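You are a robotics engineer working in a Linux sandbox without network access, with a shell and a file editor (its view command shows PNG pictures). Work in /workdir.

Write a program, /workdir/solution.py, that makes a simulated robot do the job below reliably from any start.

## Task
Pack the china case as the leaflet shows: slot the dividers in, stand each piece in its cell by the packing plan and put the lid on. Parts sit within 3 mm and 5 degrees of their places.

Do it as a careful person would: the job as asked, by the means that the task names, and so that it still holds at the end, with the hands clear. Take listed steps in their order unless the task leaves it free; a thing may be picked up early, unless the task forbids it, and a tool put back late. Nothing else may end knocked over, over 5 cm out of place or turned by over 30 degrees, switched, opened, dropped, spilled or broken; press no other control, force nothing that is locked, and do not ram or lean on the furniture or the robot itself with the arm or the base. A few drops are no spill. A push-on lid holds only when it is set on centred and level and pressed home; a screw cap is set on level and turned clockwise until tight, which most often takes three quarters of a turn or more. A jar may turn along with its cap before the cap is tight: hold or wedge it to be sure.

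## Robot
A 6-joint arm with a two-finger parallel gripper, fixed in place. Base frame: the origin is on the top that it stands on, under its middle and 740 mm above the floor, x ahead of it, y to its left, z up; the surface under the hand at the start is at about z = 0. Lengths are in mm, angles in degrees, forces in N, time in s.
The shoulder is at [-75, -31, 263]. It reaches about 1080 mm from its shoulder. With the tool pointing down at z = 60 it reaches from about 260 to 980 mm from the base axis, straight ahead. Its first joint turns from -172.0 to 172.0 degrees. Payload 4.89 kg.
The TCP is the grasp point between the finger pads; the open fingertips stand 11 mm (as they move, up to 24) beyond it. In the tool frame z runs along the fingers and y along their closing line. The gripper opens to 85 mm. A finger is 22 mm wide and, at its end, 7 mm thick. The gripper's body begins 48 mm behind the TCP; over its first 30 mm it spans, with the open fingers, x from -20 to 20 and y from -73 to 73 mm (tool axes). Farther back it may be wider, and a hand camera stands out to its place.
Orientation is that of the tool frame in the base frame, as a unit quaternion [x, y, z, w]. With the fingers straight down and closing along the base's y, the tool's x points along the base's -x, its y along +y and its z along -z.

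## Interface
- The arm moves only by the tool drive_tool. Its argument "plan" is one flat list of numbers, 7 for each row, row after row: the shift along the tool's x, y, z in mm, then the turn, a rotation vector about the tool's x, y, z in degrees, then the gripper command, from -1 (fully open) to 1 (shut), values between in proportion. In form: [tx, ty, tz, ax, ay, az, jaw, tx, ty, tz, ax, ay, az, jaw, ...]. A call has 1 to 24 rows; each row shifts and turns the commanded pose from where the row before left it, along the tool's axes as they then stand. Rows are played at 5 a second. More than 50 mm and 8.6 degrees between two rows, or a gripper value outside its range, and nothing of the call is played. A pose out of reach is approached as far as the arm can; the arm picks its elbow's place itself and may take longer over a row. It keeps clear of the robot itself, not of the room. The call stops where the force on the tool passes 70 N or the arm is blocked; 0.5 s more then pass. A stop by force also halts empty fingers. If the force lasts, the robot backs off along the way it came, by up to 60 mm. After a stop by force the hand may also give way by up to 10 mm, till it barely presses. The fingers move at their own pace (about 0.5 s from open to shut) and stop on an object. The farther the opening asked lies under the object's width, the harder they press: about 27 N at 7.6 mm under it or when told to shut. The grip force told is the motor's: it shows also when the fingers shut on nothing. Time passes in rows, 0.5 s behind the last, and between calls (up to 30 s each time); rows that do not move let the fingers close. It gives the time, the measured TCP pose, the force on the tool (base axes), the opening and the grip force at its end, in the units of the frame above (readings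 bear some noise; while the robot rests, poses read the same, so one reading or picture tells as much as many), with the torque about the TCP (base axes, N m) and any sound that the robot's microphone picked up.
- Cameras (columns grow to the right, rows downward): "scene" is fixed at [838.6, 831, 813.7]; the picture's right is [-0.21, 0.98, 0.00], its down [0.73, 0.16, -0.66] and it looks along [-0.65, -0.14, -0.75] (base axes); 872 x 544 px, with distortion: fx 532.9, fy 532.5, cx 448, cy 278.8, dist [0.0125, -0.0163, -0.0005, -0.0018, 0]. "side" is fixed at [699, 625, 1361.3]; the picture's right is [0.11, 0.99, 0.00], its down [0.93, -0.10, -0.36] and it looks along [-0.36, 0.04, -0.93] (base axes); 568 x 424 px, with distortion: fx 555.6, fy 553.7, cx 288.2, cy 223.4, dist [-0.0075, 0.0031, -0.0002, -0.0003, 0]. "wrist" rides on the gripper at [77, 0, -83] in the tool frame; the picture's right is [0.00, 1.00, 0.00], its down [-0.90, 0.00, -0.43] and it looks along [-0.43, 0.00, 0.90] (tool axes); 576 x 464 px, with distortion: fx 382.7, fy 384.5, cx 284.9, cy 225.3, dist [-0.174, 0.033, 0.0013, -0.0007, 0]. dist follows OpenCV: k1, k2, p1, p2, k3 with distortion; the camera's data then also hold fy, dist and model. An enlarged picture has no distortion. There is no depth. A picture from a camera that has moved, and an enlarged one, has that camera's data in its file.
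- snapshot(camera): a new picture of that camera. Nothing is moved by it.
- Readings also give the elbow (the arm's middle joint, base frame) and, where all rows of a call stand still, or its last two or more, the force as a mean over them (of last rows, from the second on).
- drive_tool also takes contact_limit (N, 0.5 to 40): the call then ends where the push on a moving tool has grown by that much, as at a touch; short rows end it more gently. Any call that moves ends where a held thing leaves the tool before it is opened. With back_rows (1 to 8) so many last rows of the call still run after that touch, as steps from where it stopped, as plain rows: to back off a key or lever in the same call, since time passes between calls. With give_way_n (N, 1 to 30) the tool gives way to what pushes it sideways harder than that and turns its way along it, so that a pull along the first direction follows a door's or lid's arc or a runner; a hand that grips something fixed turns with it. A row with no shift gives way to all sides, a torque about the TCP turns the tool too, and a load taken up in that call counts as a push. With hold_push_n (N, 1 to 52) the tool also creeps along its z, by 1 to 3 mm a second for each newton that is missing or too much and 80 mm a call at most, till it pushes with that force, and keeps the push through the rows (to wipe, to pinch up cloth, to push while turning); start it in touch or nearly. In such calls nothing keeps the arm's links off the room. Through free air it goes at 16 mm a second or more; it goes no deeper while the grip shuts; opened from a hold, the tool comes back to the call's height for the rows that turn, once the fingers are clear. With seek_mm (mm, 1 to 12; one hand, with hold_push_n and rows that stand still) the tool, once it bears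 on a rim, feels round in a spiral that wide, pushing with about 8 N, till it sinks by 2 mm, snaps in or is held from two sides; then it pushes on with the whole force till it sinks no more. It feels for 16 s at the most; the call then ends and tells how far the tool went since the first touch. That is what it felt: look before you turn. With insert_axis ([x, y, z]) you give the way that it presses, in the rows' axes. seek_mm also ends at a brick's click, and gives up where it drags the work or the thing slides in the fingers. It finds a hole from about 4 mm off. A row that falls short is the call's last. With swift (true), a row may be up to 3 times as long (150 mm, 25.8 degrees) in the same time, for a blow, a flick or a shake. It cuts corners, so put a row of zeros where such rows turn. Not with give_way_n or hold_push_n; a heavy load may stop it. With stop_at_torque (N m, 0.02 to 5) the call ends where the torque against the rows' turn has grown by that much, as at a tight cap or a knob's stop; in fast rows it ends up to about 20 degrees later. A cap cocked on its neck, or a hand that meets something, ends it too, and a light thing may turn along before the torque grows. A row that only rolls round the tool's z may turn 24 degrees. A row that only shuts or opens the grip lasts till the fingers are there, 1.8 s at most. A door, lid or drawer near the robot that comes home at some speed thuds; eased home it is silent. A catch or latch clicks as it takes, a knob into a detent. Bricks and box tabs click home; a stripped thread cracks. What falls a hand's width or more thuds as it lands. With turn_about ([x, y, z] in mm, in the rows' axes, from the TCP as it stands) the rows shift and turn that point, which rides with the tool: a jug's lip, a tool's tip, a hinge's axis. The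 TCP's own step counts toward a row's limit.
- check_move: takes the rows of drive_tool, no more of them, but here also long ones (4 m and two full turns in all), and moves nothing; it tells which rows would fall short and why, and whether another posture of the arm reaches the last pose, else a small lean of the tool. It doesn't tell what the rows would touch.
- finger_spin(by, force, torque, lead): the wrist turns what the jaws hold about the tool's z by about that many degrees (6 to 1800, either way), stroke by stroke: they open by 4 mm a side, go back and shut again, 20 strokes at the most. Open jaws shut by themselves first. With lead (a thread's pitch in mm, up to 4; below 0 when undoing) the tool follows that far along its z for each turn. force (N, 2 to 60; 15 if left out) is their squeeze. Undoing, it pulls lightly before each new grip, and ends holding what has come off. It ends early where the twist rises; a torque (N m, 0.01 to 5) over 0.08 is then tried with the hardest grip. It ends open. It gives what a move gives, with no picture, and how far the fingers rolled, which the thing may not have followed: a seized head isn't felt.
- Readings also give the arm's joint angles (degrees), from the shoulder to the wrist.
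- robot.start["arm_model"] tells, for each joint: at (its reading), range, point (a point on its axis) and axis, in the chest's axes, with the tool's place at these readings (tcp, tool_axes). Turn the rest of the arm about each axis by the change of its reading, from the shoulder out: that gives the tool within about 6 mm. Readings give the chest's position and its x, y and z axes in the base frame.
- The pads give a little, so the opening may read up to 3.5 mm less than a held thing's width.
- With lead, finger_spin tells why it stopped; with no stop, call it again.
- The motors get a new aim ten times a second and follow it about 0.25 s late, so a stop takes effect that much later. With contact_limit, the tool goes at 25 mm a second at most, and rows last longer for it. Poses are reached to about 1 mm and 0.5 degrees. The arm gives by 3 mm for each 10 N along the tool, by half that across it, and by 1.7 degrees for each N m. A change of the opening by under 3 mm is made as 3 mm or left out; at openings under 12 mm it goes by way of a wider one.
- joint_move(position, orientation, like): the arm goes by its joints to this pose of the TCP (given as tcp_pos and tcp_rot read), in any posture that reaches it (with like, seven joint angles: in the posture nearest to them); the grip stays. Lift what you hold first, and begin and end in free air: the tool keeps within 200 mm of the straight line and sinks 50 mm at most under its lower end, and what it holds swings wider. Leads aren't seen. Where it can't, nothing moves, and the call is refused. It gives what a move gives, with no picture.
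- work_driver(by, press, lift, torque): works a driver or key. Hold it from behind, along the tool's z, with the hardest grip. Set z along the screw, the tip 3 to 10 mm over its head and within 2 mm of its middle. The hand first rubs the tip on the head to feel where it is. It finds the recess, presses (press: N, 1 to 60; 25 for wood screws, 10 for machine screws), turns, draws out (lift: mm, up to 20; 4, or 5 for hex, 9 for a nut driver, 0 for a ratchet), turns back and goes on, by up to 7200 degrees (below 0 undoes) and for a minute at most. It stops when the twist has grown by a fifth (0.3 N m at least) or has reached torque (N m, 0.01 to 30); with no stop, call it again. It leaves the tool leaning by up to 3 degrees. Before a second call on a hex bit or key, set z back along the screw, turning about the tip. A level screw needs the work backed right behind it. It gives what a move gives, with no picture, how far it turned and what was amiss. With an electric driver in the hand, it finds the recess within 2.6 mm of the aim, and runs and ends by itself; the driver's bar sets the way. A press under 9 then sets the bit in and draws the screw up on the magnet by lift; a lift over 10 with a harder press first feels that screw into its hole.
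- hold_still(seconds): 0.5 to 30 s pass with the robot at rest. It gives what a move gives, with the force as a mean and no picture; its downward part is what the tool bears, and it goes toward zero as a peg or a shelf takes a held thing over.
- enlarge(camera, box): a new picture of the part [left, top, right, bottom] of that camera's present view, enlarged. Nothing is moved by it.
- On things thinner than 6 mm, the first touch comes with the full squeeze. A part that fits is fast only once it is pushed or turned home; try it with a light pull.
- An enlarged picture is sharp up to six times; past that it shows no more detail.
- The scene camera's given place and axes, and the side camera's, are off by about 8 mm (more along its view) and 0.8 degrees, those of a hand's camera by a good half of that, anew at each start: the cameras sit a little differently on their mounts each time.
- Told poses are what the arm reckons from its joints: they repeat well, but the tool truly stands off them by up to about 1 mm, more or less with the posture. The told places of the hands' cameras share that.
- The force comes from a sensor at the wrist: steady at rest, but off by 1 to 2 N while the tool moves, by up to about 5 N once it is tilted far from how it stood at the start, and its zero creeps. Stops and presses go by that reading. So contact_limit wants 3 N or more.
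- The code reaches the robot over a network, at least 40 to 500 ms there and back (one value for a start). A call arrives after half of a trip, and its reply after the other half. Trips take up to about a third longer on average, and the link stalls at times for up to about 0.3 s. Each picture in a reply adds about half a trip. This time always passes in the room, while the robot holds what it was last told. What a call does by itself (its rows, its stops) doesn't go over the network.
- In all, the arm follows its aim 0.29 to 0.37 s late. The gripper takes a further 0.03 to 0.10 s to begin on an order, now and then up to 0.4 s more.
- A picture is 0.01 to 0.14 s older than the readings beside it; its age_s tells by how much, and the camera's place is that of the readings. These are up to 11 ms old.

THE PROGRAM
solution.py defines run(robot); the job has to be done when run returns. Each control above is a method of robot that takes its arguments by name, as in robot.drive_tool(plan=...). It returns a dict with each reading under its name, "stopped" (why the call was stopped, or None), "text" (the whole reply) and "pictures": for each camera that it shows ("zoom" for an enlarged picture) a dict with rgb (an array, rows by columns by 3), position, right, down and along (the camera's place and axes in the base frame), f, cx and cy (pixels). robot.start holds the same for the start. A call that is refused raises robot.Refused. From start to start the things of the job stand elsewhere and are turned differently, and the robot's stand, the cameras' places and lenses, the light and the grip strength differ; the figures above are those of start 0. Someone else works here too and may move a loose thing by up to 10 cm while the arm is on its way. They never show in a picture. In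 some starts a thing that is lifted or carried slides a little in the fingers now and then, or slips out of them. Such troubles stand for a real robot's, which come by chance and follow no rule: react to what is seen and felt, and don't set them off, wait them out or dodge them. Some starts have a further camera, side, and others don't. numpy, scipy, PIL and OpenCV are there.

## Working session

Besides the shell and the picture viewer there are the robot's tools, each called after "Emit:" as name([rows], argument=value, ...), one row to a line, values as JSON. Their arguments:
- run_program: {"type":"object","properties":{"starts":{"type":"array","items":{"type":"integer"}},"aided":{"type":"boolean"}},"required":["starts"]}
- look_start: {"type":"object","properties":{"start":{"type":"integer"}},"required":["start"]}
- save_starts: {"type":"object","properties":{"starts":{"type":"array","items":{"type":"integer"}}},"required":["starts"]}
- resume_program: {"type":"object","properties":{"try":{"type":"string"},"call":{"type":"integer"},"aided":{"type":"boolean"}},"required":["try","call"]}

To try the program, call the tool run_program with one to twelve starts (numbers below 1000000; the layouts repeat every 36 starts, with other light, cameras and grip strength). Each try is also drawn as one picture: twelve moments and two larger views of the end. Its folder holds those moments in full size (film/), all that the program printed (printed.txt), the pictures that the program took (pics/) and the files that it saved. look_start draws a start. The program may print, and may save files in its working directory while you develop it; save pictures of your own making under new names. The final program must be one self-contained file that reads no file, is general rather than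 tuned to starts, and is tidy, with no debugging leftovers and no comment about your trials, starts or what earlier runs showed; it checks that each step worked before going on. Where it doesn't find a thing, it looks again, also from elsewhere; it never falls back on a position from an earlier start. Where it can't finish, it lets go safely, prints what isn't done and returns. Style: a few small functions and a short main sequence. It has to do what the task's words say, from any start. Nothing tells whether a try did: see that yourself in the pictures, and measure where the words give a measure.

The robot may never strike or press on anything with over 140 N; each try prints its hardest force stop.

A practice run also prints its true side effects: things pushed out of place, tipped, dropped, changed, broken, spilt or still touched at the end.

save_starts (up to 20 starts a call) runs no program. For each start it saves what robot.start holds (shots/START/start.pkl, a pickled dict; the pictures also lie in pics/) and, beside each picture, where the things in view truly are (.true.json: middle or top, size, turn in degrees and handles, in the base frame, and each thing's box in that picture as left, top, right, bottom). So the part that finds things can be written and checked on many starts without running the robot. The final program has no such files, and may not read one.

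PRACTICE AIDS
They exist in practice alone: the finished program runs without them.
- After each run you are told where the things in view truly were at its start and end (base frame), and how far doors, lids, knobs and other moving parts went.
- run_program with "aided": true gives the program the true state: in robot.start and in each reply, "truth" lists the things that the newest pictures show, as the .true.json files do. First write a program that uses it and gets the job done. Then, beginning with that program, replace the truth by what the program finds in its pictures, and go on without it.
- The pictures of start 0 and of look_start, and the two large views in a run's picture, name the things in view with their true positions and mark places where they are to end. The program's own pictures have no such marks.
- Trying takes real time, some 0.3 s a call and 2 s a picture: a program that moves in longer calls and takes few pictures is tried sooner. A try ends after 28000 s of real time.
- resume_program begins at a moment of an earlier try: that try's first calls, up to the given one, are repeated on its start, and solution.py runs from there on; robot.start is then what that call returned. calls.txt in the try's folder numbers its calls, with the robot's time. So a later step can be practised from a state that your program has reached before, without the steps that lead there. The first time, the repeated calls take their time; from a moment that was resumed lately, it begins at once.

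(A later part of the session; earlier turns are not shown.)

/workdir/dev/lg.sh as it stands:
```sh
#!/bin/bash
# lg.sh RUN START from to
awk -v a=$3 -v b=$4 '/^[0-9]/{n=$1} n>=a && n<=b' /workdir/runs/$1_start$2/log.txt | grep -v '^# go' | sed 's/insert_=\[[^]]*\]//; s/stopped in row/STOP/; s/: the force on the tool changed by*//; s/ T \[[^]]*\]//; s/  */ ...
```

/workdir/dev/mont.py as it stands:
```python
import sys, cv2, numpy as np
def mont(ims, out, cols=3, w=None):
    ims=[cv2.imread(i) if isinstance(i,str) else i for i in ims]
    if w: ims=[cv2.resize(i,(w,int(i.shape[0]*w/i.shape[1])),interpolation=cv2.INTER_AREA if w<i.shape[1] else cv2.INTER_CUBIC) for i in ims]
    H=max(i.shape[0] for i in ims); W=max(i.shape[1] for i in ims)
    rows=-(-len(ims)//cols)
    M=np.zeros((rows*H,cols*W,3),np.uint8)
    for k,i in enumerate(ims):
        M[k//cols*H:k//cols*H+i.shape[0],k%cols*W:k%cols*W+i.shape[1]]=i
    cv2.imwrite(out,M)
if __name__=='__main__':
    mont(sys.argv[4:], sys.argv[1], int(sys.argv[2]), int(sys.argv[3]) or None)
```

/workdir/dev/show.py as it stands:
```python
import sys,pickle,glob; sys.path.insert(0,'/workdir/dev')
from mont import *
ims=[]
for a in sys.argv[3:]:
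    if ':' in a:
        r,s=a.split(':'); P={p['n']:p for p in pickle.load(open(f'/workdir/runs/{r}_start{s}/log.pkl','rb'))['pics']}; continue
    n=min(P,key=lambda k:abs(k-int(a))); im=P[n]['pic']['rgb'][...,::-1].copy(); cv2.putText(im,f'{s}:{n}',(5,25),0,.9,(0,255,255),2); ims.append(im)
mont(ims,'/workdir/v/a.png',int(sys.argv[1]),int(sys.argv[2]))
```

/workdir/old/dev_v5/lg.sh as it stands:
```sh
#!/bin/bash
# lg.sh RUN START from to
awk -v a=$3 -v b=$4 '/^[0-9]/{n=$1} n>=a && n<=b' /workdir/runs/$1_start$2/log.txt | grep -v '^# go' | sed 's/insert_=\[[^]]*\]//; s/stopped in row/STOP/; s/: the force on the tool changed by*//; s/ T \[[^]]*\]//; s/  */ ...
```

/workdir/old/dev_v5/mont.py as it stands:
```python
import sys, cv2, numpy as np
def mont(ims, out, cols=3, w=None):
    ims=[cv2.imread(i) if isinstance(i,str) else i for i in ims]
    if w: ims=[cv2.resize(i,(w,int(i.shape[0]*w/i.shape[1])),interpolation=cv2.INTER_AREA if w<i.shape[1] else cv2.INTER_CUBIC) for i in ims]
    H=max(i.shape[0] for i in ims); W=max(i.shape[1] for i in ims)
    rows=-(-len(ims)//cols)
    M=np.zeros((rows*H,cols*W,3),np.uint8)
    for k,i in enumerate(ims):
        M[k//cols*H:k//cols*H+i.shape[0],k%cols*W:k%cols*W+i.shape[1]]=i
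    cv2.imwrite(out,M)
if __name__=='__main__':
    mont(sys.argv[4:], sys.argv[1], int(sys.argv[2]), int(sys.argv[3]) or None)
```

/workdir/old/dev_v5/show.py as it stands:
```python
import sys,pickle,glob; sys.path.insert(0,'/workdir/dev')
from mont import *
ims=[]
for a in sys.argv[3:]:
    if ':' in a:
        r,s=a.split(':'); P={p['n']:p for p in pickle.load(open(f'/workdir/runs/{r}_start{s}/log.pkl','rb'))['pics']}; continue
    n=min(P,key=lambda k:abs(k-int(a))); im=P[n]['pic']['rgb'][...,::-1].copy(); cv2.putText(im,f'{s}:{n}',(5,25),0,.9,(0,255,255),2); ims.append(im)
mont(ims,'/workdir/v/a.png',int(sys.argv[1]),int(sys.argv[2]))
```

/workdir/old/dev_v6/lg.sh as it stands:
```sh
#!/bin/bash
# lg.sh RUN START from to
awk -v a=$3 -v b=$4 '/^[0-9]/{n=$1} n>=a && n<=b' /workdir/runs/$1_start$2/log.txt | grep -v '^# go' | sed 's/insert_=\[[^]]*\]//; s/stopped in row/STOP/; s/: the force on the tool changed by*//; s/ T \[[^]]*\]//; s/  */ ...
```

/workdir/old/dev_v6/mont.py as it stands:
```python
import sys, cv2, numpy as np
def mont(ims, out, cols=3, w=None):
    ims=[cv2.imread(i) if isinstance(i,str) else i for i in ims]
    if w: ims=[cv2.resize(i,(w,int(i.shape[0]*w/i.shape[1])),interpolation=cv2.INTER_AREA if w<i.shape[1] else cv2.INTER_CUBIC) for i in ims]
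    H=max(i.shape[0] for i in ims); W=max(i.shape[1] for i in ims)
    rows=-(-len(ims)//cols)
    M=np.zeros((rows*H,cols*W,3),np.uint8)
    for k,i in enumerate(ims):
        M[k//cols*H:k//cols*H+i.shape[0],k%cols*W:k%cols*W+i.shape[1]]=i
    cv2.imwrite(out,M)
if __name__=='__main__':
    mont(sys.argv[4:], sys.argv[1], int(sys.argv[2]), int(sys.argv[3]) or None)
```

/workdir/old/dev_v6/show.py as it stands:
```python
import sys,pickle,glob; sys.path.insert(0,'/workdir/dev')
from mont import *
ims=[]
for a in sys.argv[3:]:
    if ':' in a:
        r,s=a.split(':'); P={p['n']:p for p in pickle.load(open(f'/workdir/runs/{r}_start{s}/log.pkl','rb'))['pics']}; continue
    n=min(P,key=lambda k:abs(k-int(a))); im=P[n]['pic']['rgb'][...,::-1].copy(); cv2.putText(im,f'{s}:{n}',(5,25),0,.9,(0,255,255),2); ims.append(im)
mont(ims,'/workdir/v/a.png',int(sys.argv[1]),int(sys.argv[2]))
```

Emit:
run_program(starts=[4032,4033,4034,4035,4036,4037,4038,4039,4040,4041,4042,4043], aided=true)

```text
start 4032: the program ran to its end; ended at 667 s after 614 calls; force stops 0; side effects: none; picture: runs/037_start4032/film.png
truly, at the start (base frame, mm): china case middle [216.0, 609.0, 25.0], turned 21.0 degrees; long divider middle [-112.0, 492.0, 26.0], turned 47.0 degrees; short divider middle [-110.0, 391.0, 26.0], turned 47.0 degrees; short divider middle [-11.0, 499.0, 26.0], turned 47.0 degrees; short divider middle [-86.0, 469.0, 26.0], turned 47.0 degrees; egg cup middle [431.0, 762.0, 31.0], turned -52.0 degrees; egg cup middle [463.0, 902.0, 31.0], turned -154.0 degrees; egg cup middle [390.0, 708.0, 31.0], turned 134.0 degrees; egg cup middle [311.0, 931.0, 31.0], turned -59.0 degrees; cordial cup middle [354.0, 818.0, 32.0], turned -110.0 degrees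; cordial cup middle [529.0, 834.0, 32.0], turned -7.0 degrees; salt shaker middle [65.0, 776.0, 33.0], turned -26.0 degrees; pepper shaker middle [176.0, 841.0, 33.0], turned 147.0 degrees; china case lid middle [93.0, 326.0, 33.0], turned 53.0 degrees; divider rack middle [-86.0, 469.0, 9.0], turned 47.0 degrees
truly, at the end (base frame, mm): china case middle [216.0, 608.0, 25.0], turned 21.0 degrees; long divider middle [216.0, 607.0, 29.0], turned 21.0 degrees; short divider middle [164.0, 588.0, 29.0], turned 111.0 degrees; short divider middle [269.0, 627.0, 29.0], turned 111.0 degrees; short divider middle [216.0, 607.0, 29.0], turned 111.0 degrees; egg cup middle [284.0, 663.0, 39.0], turned -89.0 degrees; egg cup middle [127.0, 604.0, 39.0], turned 132.0 degrees; egg cup middle [232.0, 643.0, 39.0], turned 179.0 degrees; egg cup middle [199.0, 570.0, 39.0], turned -124.0 degrees; cordial cup middle [252.0, 591.0, 40.0], turned -154.0 degrees; cordial cup middle [147.0, 551.0, 40.0], turned -42.0 degrees; salt shaker middle [306.0, 611.0, 41.0], turned 20.0 degrees; pepper shaker middle [179.0, 623.0, 41.0], turned 102.0 degrees; china case lid middle [217.0, 607.0, 73.0], turned 21.0 degrees

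start 4033: the program ran to its end; ended at 545 s after 513 calls; force stops 0; side effects: none; picture: runs/037_start4033/film.png
truly, at the start (base frame, mm): china case middle [542.0, -221.0, 25.0], turned -48.0 degrees; long divider middle [542.0, 49.0, 26.0], turned -50.0 degrees; short divider middle [441.0, 60.0, 26.0], turned -50.0 degrees; short divider middle [535.0, -52.0, 26.0], turned -50.0 degrees; short divider middle [515.0, 26.0, 26.0], turned -50.0 degrees; egg cup middle [663.0, -111.0, 31.0], turned -85.0 degrees; egg cup middle [642.0, -519.0, 31.0], turned -30.0 degrees; egg cup middle [766.0, -291.0, 31.0], turned 85.0 degrees; egg cup middle [752.0, -149.0, 31.0], turned -65.0 degrees; cordial cup middle [479.0, -379.0, 32.0], turned -37.0 degrees; cordial cup middle [913.0, -405.0, 32.0], turned -143.0 degrees; salt shaker middle [750.0, -460.0, 33.0], turned 139.0 degrees; pepper shaker middle [445.0, -468.0, 33.0], turned -177.0 degrees; china case lid middle [284.0, -14.0, 33.0], turned -41.0 degrees; leaflet middle [645.0, 199.0, 133.0], turned -49.0 degrees; divider rack middle [515.0, 26.0, 9.0], turned -50.0 degrees
truly, at the end (base frame, mm): china case middle [542.0, -221.0, 25.0], turned -48.0 degrees; long divider middle [542.0, -222.0, 29.0], turned 132.0 degrees; short divider middle [505.0, -180.0, 29.0], turned -138.0 degrees; short divider middle [580.0, -263.0, 29.0], turned -138.0 degrees; short divider middle [542.0, -222.0, 29.0], turned -138.0 degrees; egg cup middle [618.0, -265.0, 39.0], turned -130.0 degrees; egg cup middle [507.0, -141.0, 39.0], turned 15.0 degrees; egg cup middle [502.0, -219.0, 39.0], turned 40.0 degrees; egg cup middle [581.0, -224.0, 39.0], turned -110.0 degrees; cordial cup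 middle [540.0, -261.0, 40.0], turned -82.0 degrees; cordial cup middle [466.0, -177.0, 40.0], turned -128.0 degrees; salt shaker middle [578.0, -303.0, 41.0], turned -176.0 degrees; pepper shaker middle [544.0, -182.0, 41.0], turned 137.0 degrees; china case lid middle [541.0, -222.0, 73.0], turned -48.0 degrees; divider rack middle [515.0, 26.0, 9.0], turned -50.0 degrees

start 4034: the program ran to its end; ended at 615 s after 516 calls; force stops 0; side effects: none; picture: runs/037_start4034/film.png
truly, at the start (base frame, mm): china case middle [503.0, -250.0, 25.0], turned -138.0 degrees; long divider middle [470.0, 36.0, 26.0], turned -64.0 degrees; short divider middle [375.0, 70.0, 26.0], turned -64.0 degrees; short divider middle [440.0, -61.0, 26.0], turned -64.0 degrees; short divider middle [439.0, 20.0, 26.0], turned -64.0 degrees; egg cup middle [656.0, -286.0, 31.0], turned 64.0 degrees; egg cup middle [652.0, -556.0, 31.0], turned 36.0 degrees; egg cup middle [554.0, -402.0, 31.0], turned 121.0 degrees; egg cup middle [837.0, -555.0, 31.0], turned 27.0 degrees; cordial cup middle [611.0, -507.0, 32.0], turned -47.0 degrees; cordial cup middle [896.0, -451.0, 32.0], turned -5.0 degrees; salt shaker middle [796.0, -443.0, 33.0], turned -133.0 degrees; pepper shaker middle [713.0, -217.0, 33.0], turned -24.0 degrees; china case lid middle [264.0, -170.0, 33.0], turned -38.0 degrees; divider rack middle [439.0, 20.0, 9.0], turned -64.0 degrees; leaflet middle [672.0, 110.0, 133.0], turned -47.0 degrees
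truly, at the end (base frame, mm): china case middle [503.0, -250.0, 25.0], turned -138.0 degrees; long divider middle [503.0, -250.0, 29.0], turned -138.0 degrees; short divider middle [545.0, -212.0, 29.0], turned 132.0 degrees; short divider middle [462.0, -287.0, 29.0], turned 132.0 degrees; short divider middle [503.0, -250.0, 29.0], turned 132.0 degrees; egg cup middle [460.0, -327.0, 39.0], turned 18.0 degrees; egg cup middle [584.0, -214.0, 39.0], turned -12.0 degrees; egg cup middle [505.0, -210.0, 39.0], turned 166.0 degrees; egg cup middle [502.0, -291.0, 39.0], turned 12.0 degrees; cordial cup middle [464.0, -249.0, 40.0], turned -92.0 degrees; cordial cup middle [547.0, -173.0, 40.0], turned -34.0 degrees; salt shaker middle [423.0, -286.0, 41.0], turned -88.0 degrees; pepper shaker middle [543.0, -252.0, 41.0], turned 22.0 degrees; china case lid middle [504.0, -251.0, 73.0], turned 42.0 degrees; divider rack middle [438.0, 20.0, 9.0], turned -63.0 degrees

start 4035: the program ran to its end; ended at 781 s after 601 calls; force stops 0; side effects: none; picture: runs/037_start4035/film.png
truly, at the start (base frame, mm): china case middle [590.0, -160.0, 25.0], turned 41.0 degrees; long divider middle [549.0, 143.0, 26.0], turned -52.0 degrees; short divider middle [449.0, 157.0, 26.0], turned -52.0 degrees; short divider middle [539.0, 43.0, 26.0], turned -52.0 degrees; short divider middle [521.0, 122.0, 26.0], turned -52.0 degrees; egg cup middle [895.0, -209.0, 31.0], turned -78.0 degrees; egg cup middle [808.0, -639.0, 31.0], turned 176.0 degrees; egg cup middle [723.0, -529.0, 31.0], turned 168.0 degrees; egg cup middle [1055.0, -330.0, 31.0], turned -158.0 degrees; cordial cup middle [795.0, -394.0, 32.0], turned 42.0 degrees; cordial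 cup middle [814.0, -496.0, 32.0], turned -75.0 degrees; salt shaker middle [915.0, -486.0, 33.0], turned 41.0 degrees; pepper shaker middle [762.0, -328.0, 33.0], turned 115.0 degrees; china case lid middle [375.0, -41.0, 33.0], turned -21.0 degrees; divider rack middle [521.0, 122.0, 9.0], turned -52.0 degrees; leaflet middle [738.0, 197.0, 133.0], turned -44.0 degrees
truly, at the end (base frame, mm): china case middle [588.0, -162.0, 25.0], turned 41.0 degrees; long divider middle [588.0, -161.0, 29.0], turned -139.0 degrees; short divider middle [546.0, -199.0, 29.0], turned 131.0 degrees; short divider middle [630.0, -124.0, 29.0], turned 132.0 degrees; short divider middle [588.0, -162.0, 29.0], turned 131.0 degrees; egg cup middle [507.0, -195.0, 39.0], turned -35.0 degrees; egg cup middle [633.0, -87.0, 39.0], turned 141.0 degrees; egg cup middle [586.0, -203.0, 39.0], turned -177.0 degrees; egg cup middle [590.0, -123.0, 39.0], turned -153.0 degrees; cordial cup middle [628.0, -165.0, 40.0], turned -3.0 degrees; cordial cup middle [543.0, -237.0, 40.0], turned -104.0 degrees; salt shaker middle [669.0, -129.0, 41.0], turned -4.0 degrees; pepper shaker middle [550.0, -160.0, 41.0], turned 163.0 degrees; china case lid middle [589.0, -162.0, 73.0], turned 41.0 degrees; divider rack middle [520.0, 121.0, 9.0], turned -52.0 degrees

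start 4036: the program ran to its end; ended at 1077 s after 654 calls; force stops 0; side effects: none; picture: runs/037_start4036/film.png
truly, at the start (base frame, mm): china case middle [390.0, -418.0, 25.0], turned 3.0 degrees; long divider middle [508.0, -150.0, 26.0], turned -83.0 degrees; short divider middle [430.0, -86.0, 26.0], turned -83.0 degrees; short divider middle [447.0, -231.0, 26.0], turned -83.0 degrees; short divider middle [473.0, -154.0, 26.0], turned -83.0 degrees; egg cup middle [328.0, -787.0, 31.0], turned -23.0 degrees; egg cup middle [246.0, -894.0, 31.0], turned -26.0 degrees; egg cup middle [200.0, -493.0, 31.0], turned 171.0 degrees; egg cup middle [222.0, -755.0, 31.0], turned -16.0 degrees; cordial cup middle [181.0, -597.0, 32.0], turned 111.0 degrees; cordial cup middle [85.0, -439.0, 32.0], turned 77.0 degrees; salt shaker middle [548.0, -567.0, 33.0], turned -85.0 degrees; pepper shaker middle [278.0, -603.0, 33.0], turned 154.0 degrees; china case lid middle [311.0, -147.0, 33.0], turned -95.0 degrees; leaflet middle [663.0, -270.0, 133.0], turned -90.0 degrees
truly, at the end (base frame, mm): china case middle [395.0, -418.0, 25.0], turned 3.0 degrees; long divider middle [395.0, -419.0, 29.0], turned 3.0 degrees; short divider middle [339.0, -422.0, 29.0], turned 93.0 degrees; short divider middle [451.0, -415.0, 29.0], turned -87.0 degrees; short divider middle [395.0, -418.0, 29.0], turned 93.0 degrees; egg cup middle [477.0, -385.0, 39.0], turned -58.0 degrees; egg cup middle [310.0, -396.0, 39.0], turned -60.0 degrees; egg cup middle [370.0, -448.0, 39.0], turned -153.0 degrees; egg cup middle [422.0, -389.0, 39.0], turned -51.0 degrees; cordial cup middle [313.0, -452.0, 40.0], turned 145.0 degrees; cordial cup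 middle [425.0, -445.0, 40.0], turned 32.0 degrees; salt shaker middle [481.0, -442.0, 41.0], turned -130.0 degrees; pepper shaker middle [366.0, -392.0, 41.0], turned 119.0 degrees; china case lid middle [395.0, -418.0, 73.0], turned -177.0 degrees; leaflet middle [663.0, -270.0, 133.0], turned -90.0 degrees; divider rack middle [479.0, -153.0, 9.0], turned -84.0 degrees

start 4037: the program ran to its end; ended at 676 s after 536 calls; force stops 0; side effects: none; picture: runs/037_start4037/film.png
truly, at the start (base frame, mm): china case middle [577.0, -242.0, 25.0], turned -160.0 degrees; long divider middle [552.0, 106.0, 26.0], turned -71.0 degrees; short divider middle [462.0, 152.0, 26.0], turned -71.0 degrees; short divider middle [509.0, 14.0, 26.0], turned -71.0 degrees; short divider middle [519.0, 94.0, 26.0], turned -71.0 degrees; egg cup middle [746.0, -344.0, 31.0], turned 4.0 degrees; egg cup middle [899.0, -210.0, 31.0], turned -112.0 degrees; egg cup middle [822.0, -395.0, 31.0], turned 115.0 degrees; egg cup middle [916.0, -486.0, 31.0], turned -2.0 degrees; cordial cup middle [999.0, -427.0, 32.0], turned -76.0 degrees; cordial cup middle [917.0, -314.0, 32.0], turned 97.0 degrees; salt shaker middle [575.0, -481.0, 33.0], turned -141.0 degrees; pepper shaker middle [800.0, -156.0, 33.0], turned 63.0 degrees; china case lid middle [315.0, -120.0, 33.0], turned -28.0 degrees; divider rack middle [519.0, 94.0, 9.0], turned -71.0 degrees; leaflet middle [768.0, 159.0, 133.0], turned -46.0 degrees
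truly, at the end (base frame, mm): china case middle [576.0, -242.0, 25.0], turned -159.0 degrees; long divider middle [576.0, -243.0, 29.0], turned -159.0 degrees; short divider middle [629.0, -222.0, 29.0], turned -69.0 degrees; short divider middle [576.0, -243.0, 29.0], turned -69.0 degrees; short divider middle [524.0, -263.0, 29.0], turned -69.0 degrees; egg cup middle [663.0, -238.0, 39.0], turned 48.0 degrees; egg cup middle [508.0, -298.0, 39.0], turned -66.0 degrees; egg cup middle [593.0, -206.0, 39.0], turned 69.0 degrees; egg cup middle [561.0, -278.0, 39.0], turned 83.0 degrees; cordial cup middle [540.0, -226.0, 40.0], turned -10.0 degrees; cordial cup middle [645.0, -187.0, 40.0], turned 111.0 degrees; salt shaker middle [488.0, -246.0, 41.0], turned 175.0 degrees; pepper shaker middle [611.0, -258.0, 41.0], turned 18.0 degrees; china case lid middle [577.0, -242.0, 73.0], turned 21.0 degrees

start 4038: the program ran to its end; ended at 666 s after 543 calls; force stops 0; side effects: none; picture: runs/037_start4038/film.png
truly, at the start (base frame, mm): china case middle [641.0, -166.0, 25.0], turned -55.0 degrees; long divider middle [511.0, 178.0, 26.0], turned -52.0 degrees; short divider middle [410.0, 193.0, 26.0], turned -52.0 degrees; short divider middle [500.0, 78.0, 26.0], turned -52.0 degrees; short divider middle [483.0, 157.0, 26.0], turned -52.0 degrees; egg cup middle [695.0, -569.0, 31.0], turned -12.0 degrees; egg cup middle [859.0, -402.0, 31.0], turned 35.0 degrees; egg cup middle [531.0, -342.0, 31.0], turned 21.0 degrees; egg cup middle [960.0, -402.0, 31.0], turned -56.0 degrees; cordial cup middle [487.0, -449.0, 32.0], turned 116.0 degrees; cordial cup middle [430.0, -290.0, 32.0], turned -33.0 degrees; salt shaker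 middle [728.0, -391.0, 33.0], turned -18.0 degrees; pepper shaker middle [883.0, -211.0, 33.0], turned -92.0 degrees; china case lid middle [315.0, -70.0, 33.0], turned -66.0 degrees; divider rack middle [483.0, 157.0, 9.0], turned -52.0 degrees; leaflet middle [747.0, 179.0, 133.0], turned -44.0 degrees
truly, at the end (base frame, mm): china case middle [642.0, -167.0, 25.0], turned -55.0 degrees; long divider middle [642.0, -167.0, 29.0], turned 125.0 degrees; short divider middle [642.0, -167.0, 29.0], turned 35.0 degrees; short divider middle [674.0, -213.0, 29.0], turned 35.0 degrees; egg cup middle [713.0, -221.0, 39.0], turned 34.0 degrees; egg cup middle [617.0, -82.0, 39.0], turned -10.0 degrees; egg cup middle [602.0, -159.0, 39.0], turned -23.0 degrees; egg cup middle [682.0, -175.0, 39.0], turned -91.0 degrees; cordial cup middle [635.0, -205.0, 40.0], turned 67.0 degrees; cordial cup middle [572.0, -114.0, 40.0], turned 11.0 degrees; salt shaker middle [667.0, -253.0, 41.0], turned 27.0 degrees; pepper shaker middle [649.0, -129.0, 41.0], turned -47.0 degrees; china case lid middle [642.0, -167.0, 73.0], turned -55.0 degrees; leaflet middle [747.0, 179.0, 133.0], turned -44.0 degrees

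start 4039: the program ran to its end; ended at 940 s after 646 calls; force stops 1, the hardest at 70 N; side effects: none; picture: runs/037_start4039/film.png
truly, at the start (base frame, mm): china case middle [578.0, -140.0, 25.0], turned -45.0 degrees; long divider middle [484.0, 157.0, 26.0], turned -40.0 degrees; short divider middle [383.0, 151.0, 26.0], turned -40.0 degrees; short divider middle [494.0, 57.0, 26.0], turned -40.0 degrees; short divider middle [461.0, 130.0, 26.0], turned -40.0 degrees; egg cup middle [470.0, -215.0, 31.0], turned 22.0 degrees; egg cup middle [647.0, -356.0, 31.0], turned 4.0 degrees; egg cup middle [858.0, -399.0, 31.0], turned -29.0 degrees; egg cup middle [723.0, -131.0, 31.0], turned -33.0 degrees; cordial cup middle [789.0, -261.0, 32.0], turned -15.0 degrees; cordial cup middle [820.0, -136.0, 32.0], turned -175.0 degrees; salt shaker middle [907.0, -242.0, 33.0], turned 135.0 degrees; pepper shaker middle [911.0, -346.0, 33.0], turned 18.0 degrees; china case lid middle [308.0, -17.0, 33.0], turned -66.0 degrees; divider rack middle [461.0, 130.0, 9.0], turned -40.0 degrees; leaflet middle [623.0, 266.0, 133.0], turned -51.0 degrees
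truly, at the end (base frame, mm): china case middle [579.0, -139.0, 25.0], turned -45.0 degrees; long divider middle [578.0, -139.0, 29.0], turned -45.0 degrees; short divider middle [539.0, -99.0, 29.0], turned 45.0 degrees; short divider middle [618.0, -178.0, 29.0], turned 45.0 degrees; short divider middle [579.0, -139.0, 29.0], turned 45.0 degrees; egg cup middle [539.0, -60.0, 39.0], turned 64.0 degrees; egg cup middle [658.0, -178.0, 39.0], turned 55.0 degrees; egg cup middle [619.0, -139.0, 39.0], turned -59.0 degrees; egg cup middle [539.0, -138.0, 39.0], turned -78.0 degrees; cordial cup middle [579.0, -178.0, 40.0], turned 29.0 degrees; cordial cup middle [499.0, -99.0, 40.0], turned 144.0 degrees; salt shaker middle [619.0, -218.0, 41.0], turned 95.0 degrees; pepper shaker middle [579.0, -99.0, 41.0], turned -27.0 degrees; china case lid middle [579.0, -139.0, 73.0], turned -45.0 degrees; packing plan middle [900.0, -12.0, 113.0], turned -45.0 degrees; divider rack middle [461.0, 131.0, 9.0], turned -40.0 degrees

start 4040: the program ran to its end; ended at 616 s after 513 calls; force stops 0; side effects: none; picture: runs/037_start4040/film.png
truly, at the start (base frame, mm): china case middle [624.0, -154.0, 25.0], turned 31.0 degrees; long divider middle [559.0, 122.0, 26.0], turned -63.0 degrees; short divider middle [463.0, 154.0, 26.0], turned -63.0 degrees; short divider middle [530.0, 25.0, 26.0], turned -63.0 degrees; short divider middle [528.0, 106.0, 26.0], turned -63.0 degrees; egg cup middle [746.0, -17.0, 31.0], turned -65.0 degrees; egg cup middle [771.0, -286.0, 31.0], turned -134.0 degrees; egg cup middle [841.0, -162.0, 31.0], turned -15.0 degrees; egg cup middle [883.0, -300.0, 31.0], turned -94.0 degrees; cordial cup middle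 [768.0, -418.0, 32.0], turned 75.0 degrees; cordial cup middle [763.0, -529.0, 32.0], turned 174.0 degrees; salt shaker middle [843.0, -624.0, 33.0], turned 116.0 degrees; pepper shaker middle [853.0, -463.0, 33.0], turned 151.0 degrees; china case lid middle [368.0, -21.0, 33.0], turned -32.0 degrees; divider rack middle [528.0, 106.0, 9.0], turned -63.0 degrees
truly, at the end (base frame, mm): china case middle [624.0, -154.0, 25.0], turned 31.0 degrees; long divider middle [624.0, -154.0, 29.0], turned -149.0 degrees; short divider middle [576.0, -183.0, 29.0], turned -59.0 degrees; short divider middle [624.0, -154.0, 29.0], turned -59.0 degrees; short divider middle [672.0, -126.0, 29.0], turned -59.0 degrees; egg cup middle [537.0, -173.0, 39.0], turned -109.0 degrees; egg cup middle [682.0, -87.0, 39.0], turned -178.0 degrees; egg cup middle [634.0, -116.0, 39.0], turned -61.0 degrees; egg cup middle [614.0, -193.0, 39.0], turned -139.0 degrees; cordial cup middle [662.0, -164.0, 40.0], turned 30.0 degrees; cordial cup middle [566.0, -222.0, 40.0], turned 129.0 degrees; salt shaker middle [711.0, -136.0, 41.0], turned 71.0 degrees; pepper shaker middle [586.0, -144.0, 41.0], turned 105.0 degrees; china case lid middle [624.0, -154.0, 73.0], turned 31.0 degrees; leaflet middle [784.0, 148.0, 133.0], turned -45.0 degrees; divider rack middle [528.0, 106.0, 9.0], turned -62.0 degrees

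start 4041: the program ran to its end; ended at 662 s after 536 calls; force stops 0; side effects: none; picture: runs/037_start4041/film.png
truly, at the start (base frame, mm): china case middle [568.0, -203.0, 25.0], turned 19.0 degrees; long divider middle [511.0, 139.0, 26.0], turned -56.0 degrees; short divider middle [412.0, 161.0, 26.0], turned -56.0 degrees; short divider middle [493.0, 39.0, 26.0], turned -56.0 degrees; short divider middle [481.0, 120.0, 26.0], turned -56.0 degrees; egg cup middle [596.0, -428.0, 31.0], turned -37.0 degrees; egg cup middle [795.0, -319.0, 31.0], turned 140.0 degrees; egg cup middle [930.0, -379.0, 31.0], turned -37.0 degrees; egg cup middle [711.0, -77.0, 31.0], turned -76.0 degrees; cordial cup middle [836.0, -247.0, 32.0], turned -174.0 degrees; cordial cup middle [675.0, -323.0, 32.0], turned 75.0 degrees; salt shaker middle [824.0, -462.0, 33.0], turned -77.0 degrees; pepper shaker middle [1014.0, -366.0, 33.0], turned -51.0 degrees; china case lid middle [293.0, -27.0, 33.0], turned -38.0 degrees
truly, at the end (base frame, mm): china case middle [567.0, -205.0, 25.0], turned 19.0 degrees; long divider middle [567.0, -205.0, 29.0], turned 19.0 degrees; short divider middle [514.0, -223.0, 29.0], turned -71.0 degrees; short divider middle [567.0, -205.0, 29.0], turned -71.0 degrees; short divider middle [620.0, -187.0, 29.0], turned -71.0 degrees; egg cup middle [638.0, -152.0, 39.0], turned -81.0 degrees; egg cup middle [479.0, -206.0, 39.0], turned 95.0 degrees; egg cup middle [584.0, -170.0, 39.0], turned -81.0 degrees; egg cup middle [549.0, -240.0, 39.0], turned -120.0 degrees; cordial cup middle [602.0, -223.0, 40.0], turned -130.0 degrees; cordial cup middle [496.0, -260.0, 40.0], turned 120.0 degrees; salt shaker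 middle [655.0, -204.0, 41.0], turned -32.0 degrees; pepper shaker middle [532.0, -186.0, 41.0], turned 25.0 degrees; china case lid middle [567.0, -205.0, 73.0], turned 19.0 degrees

start 4042: the program ran to its end; ended at 781 s after 657 calls; force stops 0; side effects: none; picture: runs/037_start4042/film.png
truly, at the start (base frame, mm): china case middle [593.0, -168.0, 25.0], turned -41.0 degrees; long divider middle [484.0, 165.0, 26.0], turned -46.0 degrees; short divider middle [383.0, 169.0, 26.0], turned -46.0 degrees; short divider middle [484.0, 63.0, 26.0], turned -46.0 degrees; short divider middle [459.0, 140.0, 26.0], turned -46.0 degrees; egg cup middle [962.0, -295.0, 31.0], turned 172.0 degrees; egg cup middle [911.0, -444.0, 31.0], turned -41.0 degrees; egg cup middle [819.0, -513.0, 31.0], turned -107.0 degrees; egg cup middle [1054.0, -324.0, 31.0], turned -172.0 degrees; cordial cup middle [685.0, -402.0, 32.0], turned -52.0 degrees; cordial cup middle [598.0, -354.0, 32.0], turned 67.0 degrees; salt shaker middle [851.0, -317.0, 33.0], turned 164.0 degrees; pepper shaker middle [428.0, -193.0, 33.0], turned 110.0 degrees; china case lid middle [349.0, -24.0, 33.0], turned -37.0 degrees
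truly, at the end (base frame, mm): china case middle [593.0, -168.0, 25.0], turned -41.0 degrees; long divider middle [593.0, -168.0, 29.0], turned 139.0 degrees; short divider middle [550.0, -132.0, 29.0], turned -131.0 degrees; short divider middle [635.0, -205.0, 29.0], turned -131.0 degrees; short divider middle [592.0, -168.0, 29.0], turned -131.0 degrees; egg cup middle [674.0, -203.0, 39.0], turned 138.0 degrees; egg cup middle [548.0, -92.0, 39.0], turned -56.0 degrees; egg cup middle [633.0, -167.0, 39.0], turned -91.0 degrees; egg cup middle [553.0, -170.0, 39.0], turned -159.0 degrees; cordial cup middle [596.0, -208.0, 40.0], turned -96.0 degrees; cordial cup middle [512.0, -134.0, 40.0], turned 23.0 degrees; salt shaker middle [640.0, -244.0, 41.0], turned -151.0 degrees; pepper shaker middle [590.0, -128.0, 41.0], turned 66.0 degrees; china case lid middle [592.0, -168.0, 73.0], turned -41.0 degrees; leaflet middle [737.0, 176.0, 133.0], turned -42.0 degrees

start 4043: the program ran to its end; ended at 833 s after 655 calls; force stops 0; side effects: none; picture: runs/037_start4043/film.png
truly, at the start (base frame, mm): china case middle [552.0, -96.0, 25.0], turned -134.0 degrees; long divider middle [443.0, 134.0, 26.0], turned -37.0 degrees; short divider middle [343.0, 122.0, 26.0], turned -37.0 degrees; short divider middle [459.0, 34.0, 26.0], turned -37.0 degrees; short divider middle [422.0, 106.0, 26.0], turned -37.0 degrees; egg cup middle [890.0, -260.0, 31.0], turned 50.0 degrees; egg cup middle [541.0, -427.0, 31.0], turned -126.0 degrees; egg cup middle [775.0, -478.0, 31.0], turned -10.0 degrees; egg cup middle [757.0, -115.0, 31.0], turned 130.0 degrees; cordial cup middle [695.0, -320.0, 32.0], turned 55.0 degrees; cordial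 cup middle [868.0, -394.0, 32.0], turned 97.0 degrees; salt shaker middle [605.0, -276.0, 33.0], turned -91.0 degrees; pepper shaker middle [789.0, -183.0, 33.0], turned 63.0 degrees; china case lid middle [280.0, -21.0, 33.0], turned -36.0 degrees
truly, at the end (base frame, mm): china case middle [553.0, -96.0, 25.0], turned -134.0 degrees; long divider middle [552.0, -95.0, 29.0], turned 46.0 degrees; short divider middle [591.0, -55.0, 29.0], turned 136.0 degrees; short divider middle [514.0, -136.0, 29.0], turned 136.0 degrees; short divider middle [553.0, -96.0, 29.0], turned 136.0 degrees; egg cup middle [515.0, -175.0, 39.0], turned 5.0 degrees; egg cup middle [630.0, -54.0, 39.0], turned -81.0 degrees; egg cup middle [553.0, -136.0, 39.0], turned 37.0 degrees; egg cup middle [551.0, -56.0, 39.0], turned 175.0 degrees; cordial cup middle [591.0, -16.0, 40.0], turned 104.0 degrees; cordial cup middle [514.0, -96.0, 40.0], turned 53.0 degrees; salt shaker middle [475.0, -136.0, 41.0], turned -136.0 degrees; pepper shaker middle [593.0, -95.0, 41.0], turned 19.0 degrees; china case lid middle [553.0, -95.0, 73.0], turned 46.0 degrees; divider rack middle [430.0, 116.0, 9.0], turned -39.0 degrees; leaflet middle [643.0, 273.0, 133.0], turned -48.0 degrees
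```

```bash
cd /workdir; python3 dev/ver.py 037 8; grep -n "passed its" runs/037_start4039/log.txt | cut -c1-200
```

```text
4032 n8+4 piece 2.0 div 1.3 lid 1.4 z73 tilt 0 | 305:blue egg cup is no longer there; 532:lid does not go on
4033 n8+4 piece 1.2 div 1.0 lid 1.4 z73 tilt 0 | 
4034 n8+4 piece 1.8 div 0.8 lid 1.4 z73 tilt 0 | 
4035 n8+4 piece 1.7 div 1.3 lid 1.0 z73 tilt 0 | 279:yellow egg cup is no longer there
4036 n8+4 piece 1.7 div 1.1 lid 0.0 z73 tilt 0 | 95:long divider does not go into its slots; 156:long divider does not go into its slots
4037 n8+4 piece 1.5 div 1.0 lid 1.0 z73 tilt 0 | 
4038 n8+4 piece 1.5 div 0.2 lid 0.0 z73 tilt 0 | 
4039 n8+4 piece 1.1 div 1.0 lid 0.0 z73 tilt 0 | 274:yellow egg cup is no longer there; 360:arm was stopped on its way, or lost its load
4040 n8+4 piece 1.4 div 0.8 lid 0.0 z73 tilt 0 | 
4041 n8+4 piece 1.7 div 0.2 lid 0.0 z73 tilt 0 | 331:fingers missed the blue egg cup
4042 n8+4 piece 2.0 div 1.0 lid 1.0 z73 tilt 0 | 357:hand cannot get there
4043 n8+4 piece 1.8 div 1.4 lid 1.0 z73 tilt 0 | 93:long divider does not go into its slots; 149:long divider does not go into its slots; 273:short divider SLIP
563:618 t898 r1  [310.6 -20.8  68.6] h-66.3 F [-0.6, 0.2, 0.4] T [-0.03, -0.09, -0.04] o 16.1 stopped in row 1: the force on the tool passed its | china case lid [ -5.    0.5 -35.6] yaw 0 tilt 0
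```

```bash
cd /workdir; dev/lg.sh 037 4036 66 96 175 | grep -vE "^# (NO|WARN|still)"; echo; dev/lg.sh 037 4043 70 94 175 | grep -E "slid|divider|wiggled"
```

```text
67 t83 r1 [ 462.5 -164.4 219.7] h-175.0 F [0.3, -0.6, -0.4] o 27.9 
69 t89 r24 [ 495.1 -179.1 188. ] h1.0 F [-0.1, 0.4, 0.2] o 27.9 
70 t93 r13 [ 512.8 -187.2 172. ] h96.3 F [-0.2, 0.9, 0.2] o 27.9 
71 t94 r3 [ 512.6 -186. 97.6] h96.8 F [0.3, 0.3, 0.3] o 27.9 
72 t96 r1 [ 511.6 -186.4 93.5] h96.8 F [-0.2, 0.4, 0.4] o 27.9 
73 t99 r10 contact=4 [ 512.8 -186.6 47.4] h96.3 F [0.0, 0.2, 0.5] o 27.9 
74 t100 r1 [ 512.7 -186.5 47.4] h96.3 F [-0.5, 0.4, 1.1] o 4.0 | long divider [ 36.8 0.7 -21.4] yaw -0 tilt 0
# gripped long divider
75 t102 r7 [ 513. -186.3 169.5] h96.8 F [0.0, 0.6, -1.1] o 4.0 | long divider [ 36.6 0.7 -21.5] yaw 0 tilt 1
79 t105 r2 [ 513. -186.6 219.9] h96.8 F [0.0, 0.4, -0.6] o 4.0 | long divider [ 36.9 0.6 -20.9] yaw 0 tilt 1
80 t111 r24 [ 445.7 -354.9 218.6] h-80.7 F [0.3, 0.9, -0.3] o 4.0 | long divider [ 36.6 0.4 -21.6] yaw -0 tilt 0
81 t115 r13 [ 408.9 -446.4 218.5] h-176.7 F [0.4, 0.5, -0.1] o 4.0 | long divider [ 36.9 -0.5 -21.5] yaw -0 tilt 0
82 t116 r2 [ 408.3 -445.3 170.1] h-176.8 F [0.1, -0.1, 0.1] o 4.0 | long divider [ 37.4 0.6 -21.1] yaw -0 tilt 0
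83 pic wrist | long divider [ 37.4 0.6 -21.1] yaw -0 tilt 0
# slid long divider [ 3.2 0. 0. -0. ] 0.61 0
85 t118 r2 [ 431.3 -417. 170.2] h-176.3 F [-0.5, -0.3, -0.5] o 4.0 | long divider [ 37.4 -0.4 -21.2] yaw 0 tilt 0
86 t122 r14 contact=4 [ 429.8 -416.9 104.5] h-176.9 F [0.0, 0.2, 0.3] o 4.0 | long divider [ 36.9 0.1 -21.5] yaw -0 tilt 0
87 t124 r2 [ 430.3 -416.9 105.4] h-176.3 F [-0.1, 0.5, -0.1] o 4.0 | long divider [ 37.4 -0.3 -21.4] yaw 0 tilt 1
88 t125 r2 [ 430.1 -417.4 105.5] h-176.6 F [-0.2, 0.6, 0.3] o 4.0 | long divider [ 37.2 0.4 -21.5] yaw 1 tilt 0
89 t128 r24 contact=3 [ 430.3 -417.5 90.9] h-176.6 F [0.1, -0.1, 0.2] o 4.0 STOP 9 | long divider [ 37.4 0.3 -20.9] yaw 1 tilt 0
90 t134 r24 hold_pu=3.5 [ 429.3 -416.8 89. ] h-176.7 F [-2.0, 1.2, 2.7] o 4.0 | long divider [ 37.4 0. -22. ] yaw -0 tilt 1
91 t135 r21 contact=3 [ 429.3 -416.8 88.9] h-176.6 F [-0.4, -0.2, 0.8] o 4.0 STOP 3 | long divider [ 37.4 -0. -21.9] yaw -0 tilt 1
# wiggled 1 37.9
92 t141 r24 hold_pu=3.5 [ 429.8 -416.7 85.8] h-176.7 F [-0.1, 1.0, 1.6] o 4.0 | long divider [ 36.9 0.2 -22.8] yaw -0 tilt 4
93 t142 r19 contact=3 [ 429.8 -416.7 85.8] h-176.7 F [-0.1, 0.3, 0.7] o 4.0 STOP 2 | long divider [ 36.9 0.2 -22.8] yaw -0 tilt 4
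# wiggled 1.6 34.8
94 t148 r24 hold_pu=3.5 [ 430.3 -416.7 80.9] h-176.6 F [2.0, 2.3, 1.7] o 4.0 | long divider [ 37.4 0.1 -24.9] yaw -0 tilt 8
95 t149 r16 contact=3 [ 430.5 -416.5 80.6] h-176.4 F [1.2, 0.9, -0.3] o 4.0 STOP 3 | long divider [ 36.6 0.2 -25.6] yaw 0 tilt 8
# wiggled 2.4 29.6
# seated 29.6
# SETBACK the long divider does not go into its slots
96 t151 r1 [ 430.5 -416.6 80.7] h-176.4 F [0.7, 1.0, -0.4] o 4.0 | long divider [ 37.6 0.1 -24.7] yaw 0 tilt 8

74 t73 r1 [472.2 112.8 48.4] h143.0 F [0.0, 0.4, 0.8] o 4.0 | long divider [ 35.3 0. -22.4] yaw -0 tilt 0
# gripped long divider
75 t75 r7 [472.4 113. 170.3] h142.9 F [-0.7, 0.8, 0.3] o 4.0 | long divider [ 35.3 0.4 -26.3] yaw 0 tilt 4
79 t81 r24 [547. -27. 169.2] h-36.2 F [0.1, 2.4, -0.1] o 4.0 | long divider [ 35.8 0.2 -30.2] yaw 0 tilt 8
80 t84 r13 [ 587.2 -103.1 169.2] h-133.3 F [0.3, 1.0, -0.9] o 4.0 | long divider [ 35.4 0.2 -30.2] yaw 0 tilt 8
81 pic wrist | long divider [ 35.4 0.2 -30.2] yaw 0 tilt 8
# slid long divider [ 3.6 -0. 0. 0. ] 0.42 0
83 t86 r2 [580.4 -66.3 170. ] h-134.2 F [-0.9, 1.2, -0.3] o 4.0 | long divider [ 35.4 0.4 -30. ] yaw 0 tilt 8
84 t89 r14 contact=4 [580.8 -66.1 105.3] h-133.8 F [-0.7, 0.8, -1.4] o 4.0 | long divider [ 35.2 0.8 -30.3] yaw -0 tilt 8
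85 t90 r2 [580.9 -66.8 105.7] h-133.8 F [0.3, 0.5, -1.7] o 4.0 | long divider [ 34.7 0.2 -29.7] yaw -0 tilt 7
86 t91 r2 [580.7 -65.8 104.6] h-134.0 F [-0.5, 0.7, -1.2] o 4.0 | long divider [ 34.6 0.5 -29.6] yaw -0 tilt 8
87 t94 r24 contact=3 [580.8 -66.3 85.4] h-134.0 F [-0.6, 0.7, -1.4] o 4.0 STOP 12 | long divider [ 35. 0.7 -30.4] yaw -0 tilt 9
88 t100 r24 hold_pu=3.5 [580.8 -66.1 81.6] h-133.8 F [0.6, 2.3, 2.1] o 4.0 | long divider [ 34.4 0.1 -31.6] yaw -0 tilt 11
89 t101 r17 contact=3 [580.7 -66.1 81.6] h-133.8 F [0.4, 1.0, -0.2] o 4.0 STOP 2 | long divider [ 34.4 0.2 -31.6] yaw -0 tilt 11
# wiggled 1 30.6
90 t106 r24 hold_pu=3.5 [581.1 -65.7 81.5] h-133.7 F [-0.4, 2.1, 2.6] o 4.0 | long divider [ 34.9 0.1 -31.5] yaw -0 tilt 11
91 t108 r17 contact=3 [581. -65.7 81.4] h-133.7 F [0.0, 0.8, -0.1] o 4.0 STOP 2 | long divider [ 34.9 0.1 -31.4] yaw -0 tilt 11
# wiggled 1.6 30.4
92 t113 r24 hold_pu=3.5 [580.6 -65.3 81.1] h-134.1 F [0.2, 3.7, 5.4] o 4.0 | long divider [ 34.2 0.2 -31.1] yaw 0 tilt 11
93 t114 r17 contact=3 [580.6 -65.4 81. ] h-134.1 F [0.1, 0.9, 0.6] o 4.0 STOP 3 | long divider [ 34.1 0.2 -31. ] yaw 0 tilt 11
# wiggled 2.4 30.0
# SETBACK the long divider does not go into its slots
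94 t115 r1 [580.7 -66.4 81. ] h-134.0 F [0.0, 1.1, -0.3] o 4.0 | long divider [ 34.2 0. -31. ] yaw -0 tilt 11
```

```bash
cd /workdir; dev/lg.sh 037 4039 608 624 175 | grep -vE "^# (NO|WARN|still)"
```

```text
609 t884 r9 [308. -16.1 218.9] h23.5 F [0.3, 0.1, -0.4] o 85.0 
610 pic wrist 
# pin lid [1.99 1.99 1.99] [308.6 -16.5 113.6]
# approach [310. -20. 67.] [294. -20. 0.]
612 t886 r1 [308.1 -16.2 219.1] h23.7 F [0.2, 0.0, -0.4] o 36.4 
614 t891 r15 [310.1 -20.3 170.3] h-66.7 F [0.1, 0.3, 0.0] o 36.4 
615 t892 r2 [310.2 -20.3 117.1] h-66.0 F [-0.3, 0.4, -0.4] o 36.4 
616 t894 r1 [310.3 -20.3 113. ] h-66.7 F [0.5, 0.7, 0.1] o 36.4 
617 t897 r10 contact=4 [310. -20.7 67.6] h-66.2 F [-1.3, 0.4, 6.1] o 36.4 
618 t898 r1 [310.6 -20.8 68.6] h-66.3 F [-0.6, 0.2, 0.4] o 16.1 STOP 1: the force on the tool passed its | china case lid [ -5. 0.5 -35.6] yaw 0 tilt 0
# gripped lid
619 t899 r1 [309.7 -20.4 87.8] h-66.2 F [-0.4, 0.9, -2.6] o 16.1 | china case lid [ -5.1 -0.7 -35.8] yaw 0 tilt 0
# drawn [0. 0. 0.]
621 t901 r1 [311. -20. 87.3] h-66.3 F [-0.2, 0.6, -2.4] o 16.1 | china case lid [ -4.5 -0.2 -35.3] yaw 0 tilt 0
622 t903 r5 [309.6 -20.4 169.3] h-66.3 F [-0.3, 1.1, -2.9] o 16.1 | china case lid [ -5.1 -0.6 -35.3] yaw 0 tilt 0
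```

```bash
cd /workdir; awk '/^[0-9]+ pic/{last=$0} /^# slid (long|short)/{print FILENAME, last, $0}' runs/037_start*/log.txt | sed 's/runs.037_start//; s/.log.txt//; s/pic wrist *| //; s/divider//g; s/  */ /g' | awk '{print}' | cut -c1-110 | grep long; python3 dev/show.py 2 700 037:4036 83 144
```

```text
4032 91 long [ 38.2 0.2 -22.9] yaw 0 tilt 1 # slid long [ 1.3 -0. -0. 0. ] 0.45 0
4033 83 long [ 37.5 0.3 -22.2] yaw -0 tilt 0 # slid long [ 1.1 0. -0. -0. ] 0.62 0
4034 84 long [ 35.8 -0.6 -22.7] yaw -0 tilt 0 # slid long [-1.9 0. -0. -0. ] 0.65 0
4035 78 long [ 36.8 -0.4 -23. ] yaw 1 tilt 0 # slid long [-0.4 -0. 0. 0. ] 0.65 0
4036 83 long [ 37.4 0.6 -21.1] yaw -0 tilt 0 # slid long [ 3.2 0. 0. -0. ] 0.61 0
4036 144 long [ 36.6 -0.3 -21.2] yaw 0 tilt 0 # slid long [ 3.7 -0. -0. 0. ] 0.66 0
4036 204 long [ 36.7 0.3 -22.3] yaw -0 tilt 0 # slid long [ 2.3 -0. -0. -0. ] 0.63 0
4037 79 long [ 37.3 0.1 -22.8] yaw -0 tilt 0 # slid long [-1. 0. -0. -0.] 0.92 0
4038 90 long [ 38.2 -0.4 -23.8] yaw 0 tilt 2 # slid long [ 1.2 -0. -0. -0. ] 0.6 0
4039 85 long [ 37.1 0.5 -22.9] yaw 0 tilt 0 # slid long [-0.2 0. -0. -0. ] 0.63 0
4040 79 long [ 37.6 -0.2 -22.6] yaw -0 tilt 0 # slid long [-0.7 0. -0. 0. ] 0.78 0
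4041 81 long [ 36.5 -0. -22.4] yaw 0 tilt 0 # slid long [-0.7 -0. -0. 0. ] 0.5 0
4042 81 long [ 36.5 0.4 -21.9] yaw -0 tilt 0 # slid long [-0.2 0. -0. -0. ] 0.7 0
4043 81 long [ 35.4 0.2 -30.2] yaw 0 tilt 8 # slid long [ 3.6 -0. 0. 0. ] 0.42 0
4043 137 long [ 37.1 -0.2 -25.5] yaw -0 tilt 4 # slid long [ 2.7 -0. 0. 0. ] 0.52 0
4043 193 long [ 35.7 0.4 -21.9] yaw -0 tilt 1 # slid long [-0.9 -0. -0. -0. ] 0.48 0
```

View /workdir/v/a.png

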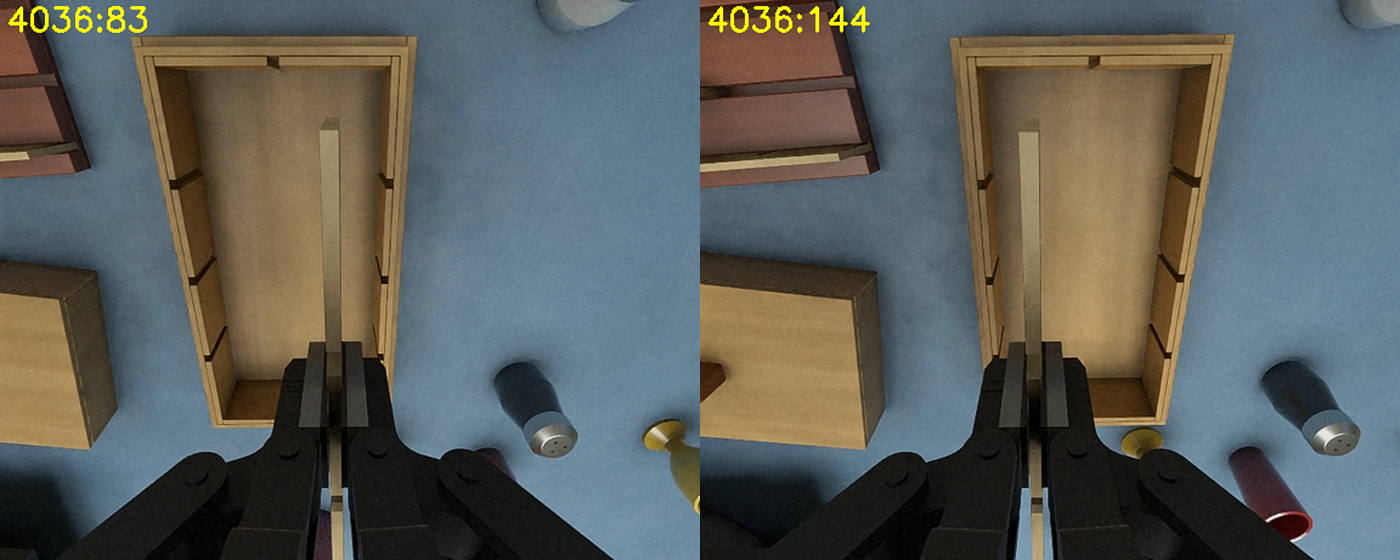

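```bash
cd /workdir; dev/lg.sh 037 4032 508 533 175 | grep -vE "^# (NO|WARN|still)" | grep -E "^#|lid"; echo; dev/lg.sh 037 4042 335 372 150 | cut -c1-130| grep -E "^#" | uniq -c | head -30
```

```text
# pin lid [1.43 1.43 1.27] [ 87.7 323.7 53.4]
# approach [ 88. 324. 68.] [53. 0. 0.]
520 t574 r1 [ 87.6 324.2 68. ] h53.5 F [-0.5, -0.4, -0.2] o 16.0 | china case lid [ 4.5 0.3 -35. ] yaw 1 tilt 0
# gripped lid
521 t575 r2 [ 87.5 323.1 87.9] h53.0 F [-0.4, -0.9, -2.2] o 16.0 | china case lid [ 4.6 0.4 -34.9] yaw 0 tilt 0
# drawn [0. 0. 0.]
523 t576 r1 [ 87. 324. 87.4] h53.5 F [-0.5, -0.7, -1.9] o 16.0 | china case lid [ 5. -0. -34.4] yaw 1 tilt 1
524 t578 r5 [ 88.2 323.3 170.6] h53.5 F [-0.4, -0.5, -2.0] o 16.0 | china case lid [ 4.6 -0. -34.6] yaw 1 tilt 0
528 t581 r9 [189.6 627.5 171.3] h20.7 F [0.2, -1.2, -2.0] o 16.0 | china case lid [ 4.6 -0.2 -34.3] yaw 0 tilt 0
529 pic wrist | china case lid [ 4.6 -0.2 -34.3] yaw 0 tilt 0
# slid lid [-13.2 0. 13.8 -0.1] 0.0 0
531 t583 r2 [228.3 611.1 170.2] h20.8 F [0.1, -0.1, -1.2] o 16.0 | china case lid [ 5.1 0.1 -34.2] yaw 0 tilt 0
532 t586 r11 contact=4 [228. 611.7 123. ] h20.9 F [-0.4, -0.1, -0.6] o 16.0 STOP 11 | china case lid [ 2.3 0.5 -35. ] yaw 0 tilt 8
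# SETBACK the lid does not go on
533 t587 r1 [227.8 611.6 122.9] h20.8 F [-0.3, -0.2, -1.2] o 16.0 | china case lid [ 2.6 0.5 -34.9] yaw 0 tilt 7

      1 # guess fallen yellow egg cup 0.24 [1302. 14. 120.]
      1 # guess fallen yellow egg cup 0.3 [270. 476. 115.]
      1 # guess fallen yellow egg cup 0.45 [1080. -268. 135.]
      1 # guess fallen yellow egg cup 0.4 [1014. -202. 135.]
      1 # pin fallen yellow egg cup [0.54 0.92 0.85] [1069.9 -319.5 -9.8]
      1 # pin fallen yellow egg cup [1.04 1.22 1.1 ] [1069.1 -319.6 17.7]
      1 # guess fallen yellow egg cup 0.85 [1062. -328. 165.]
      1 # guess fallen yellow egg cup 0.44 [942. -70. 45.]
      1 # pin fallen yellow egg cup [1.07 1.34 1.13] [1065.5 -336.1 316.7]
      1 # WARN tight []
      1 # SETBACK the hand cannot get there
      1 # pin case [1.97 1.97 1.97] [ 592.6 -167.9 319.2]
      1 # sits [ 0.7 -4.7] yellow 0.28 0.22
```

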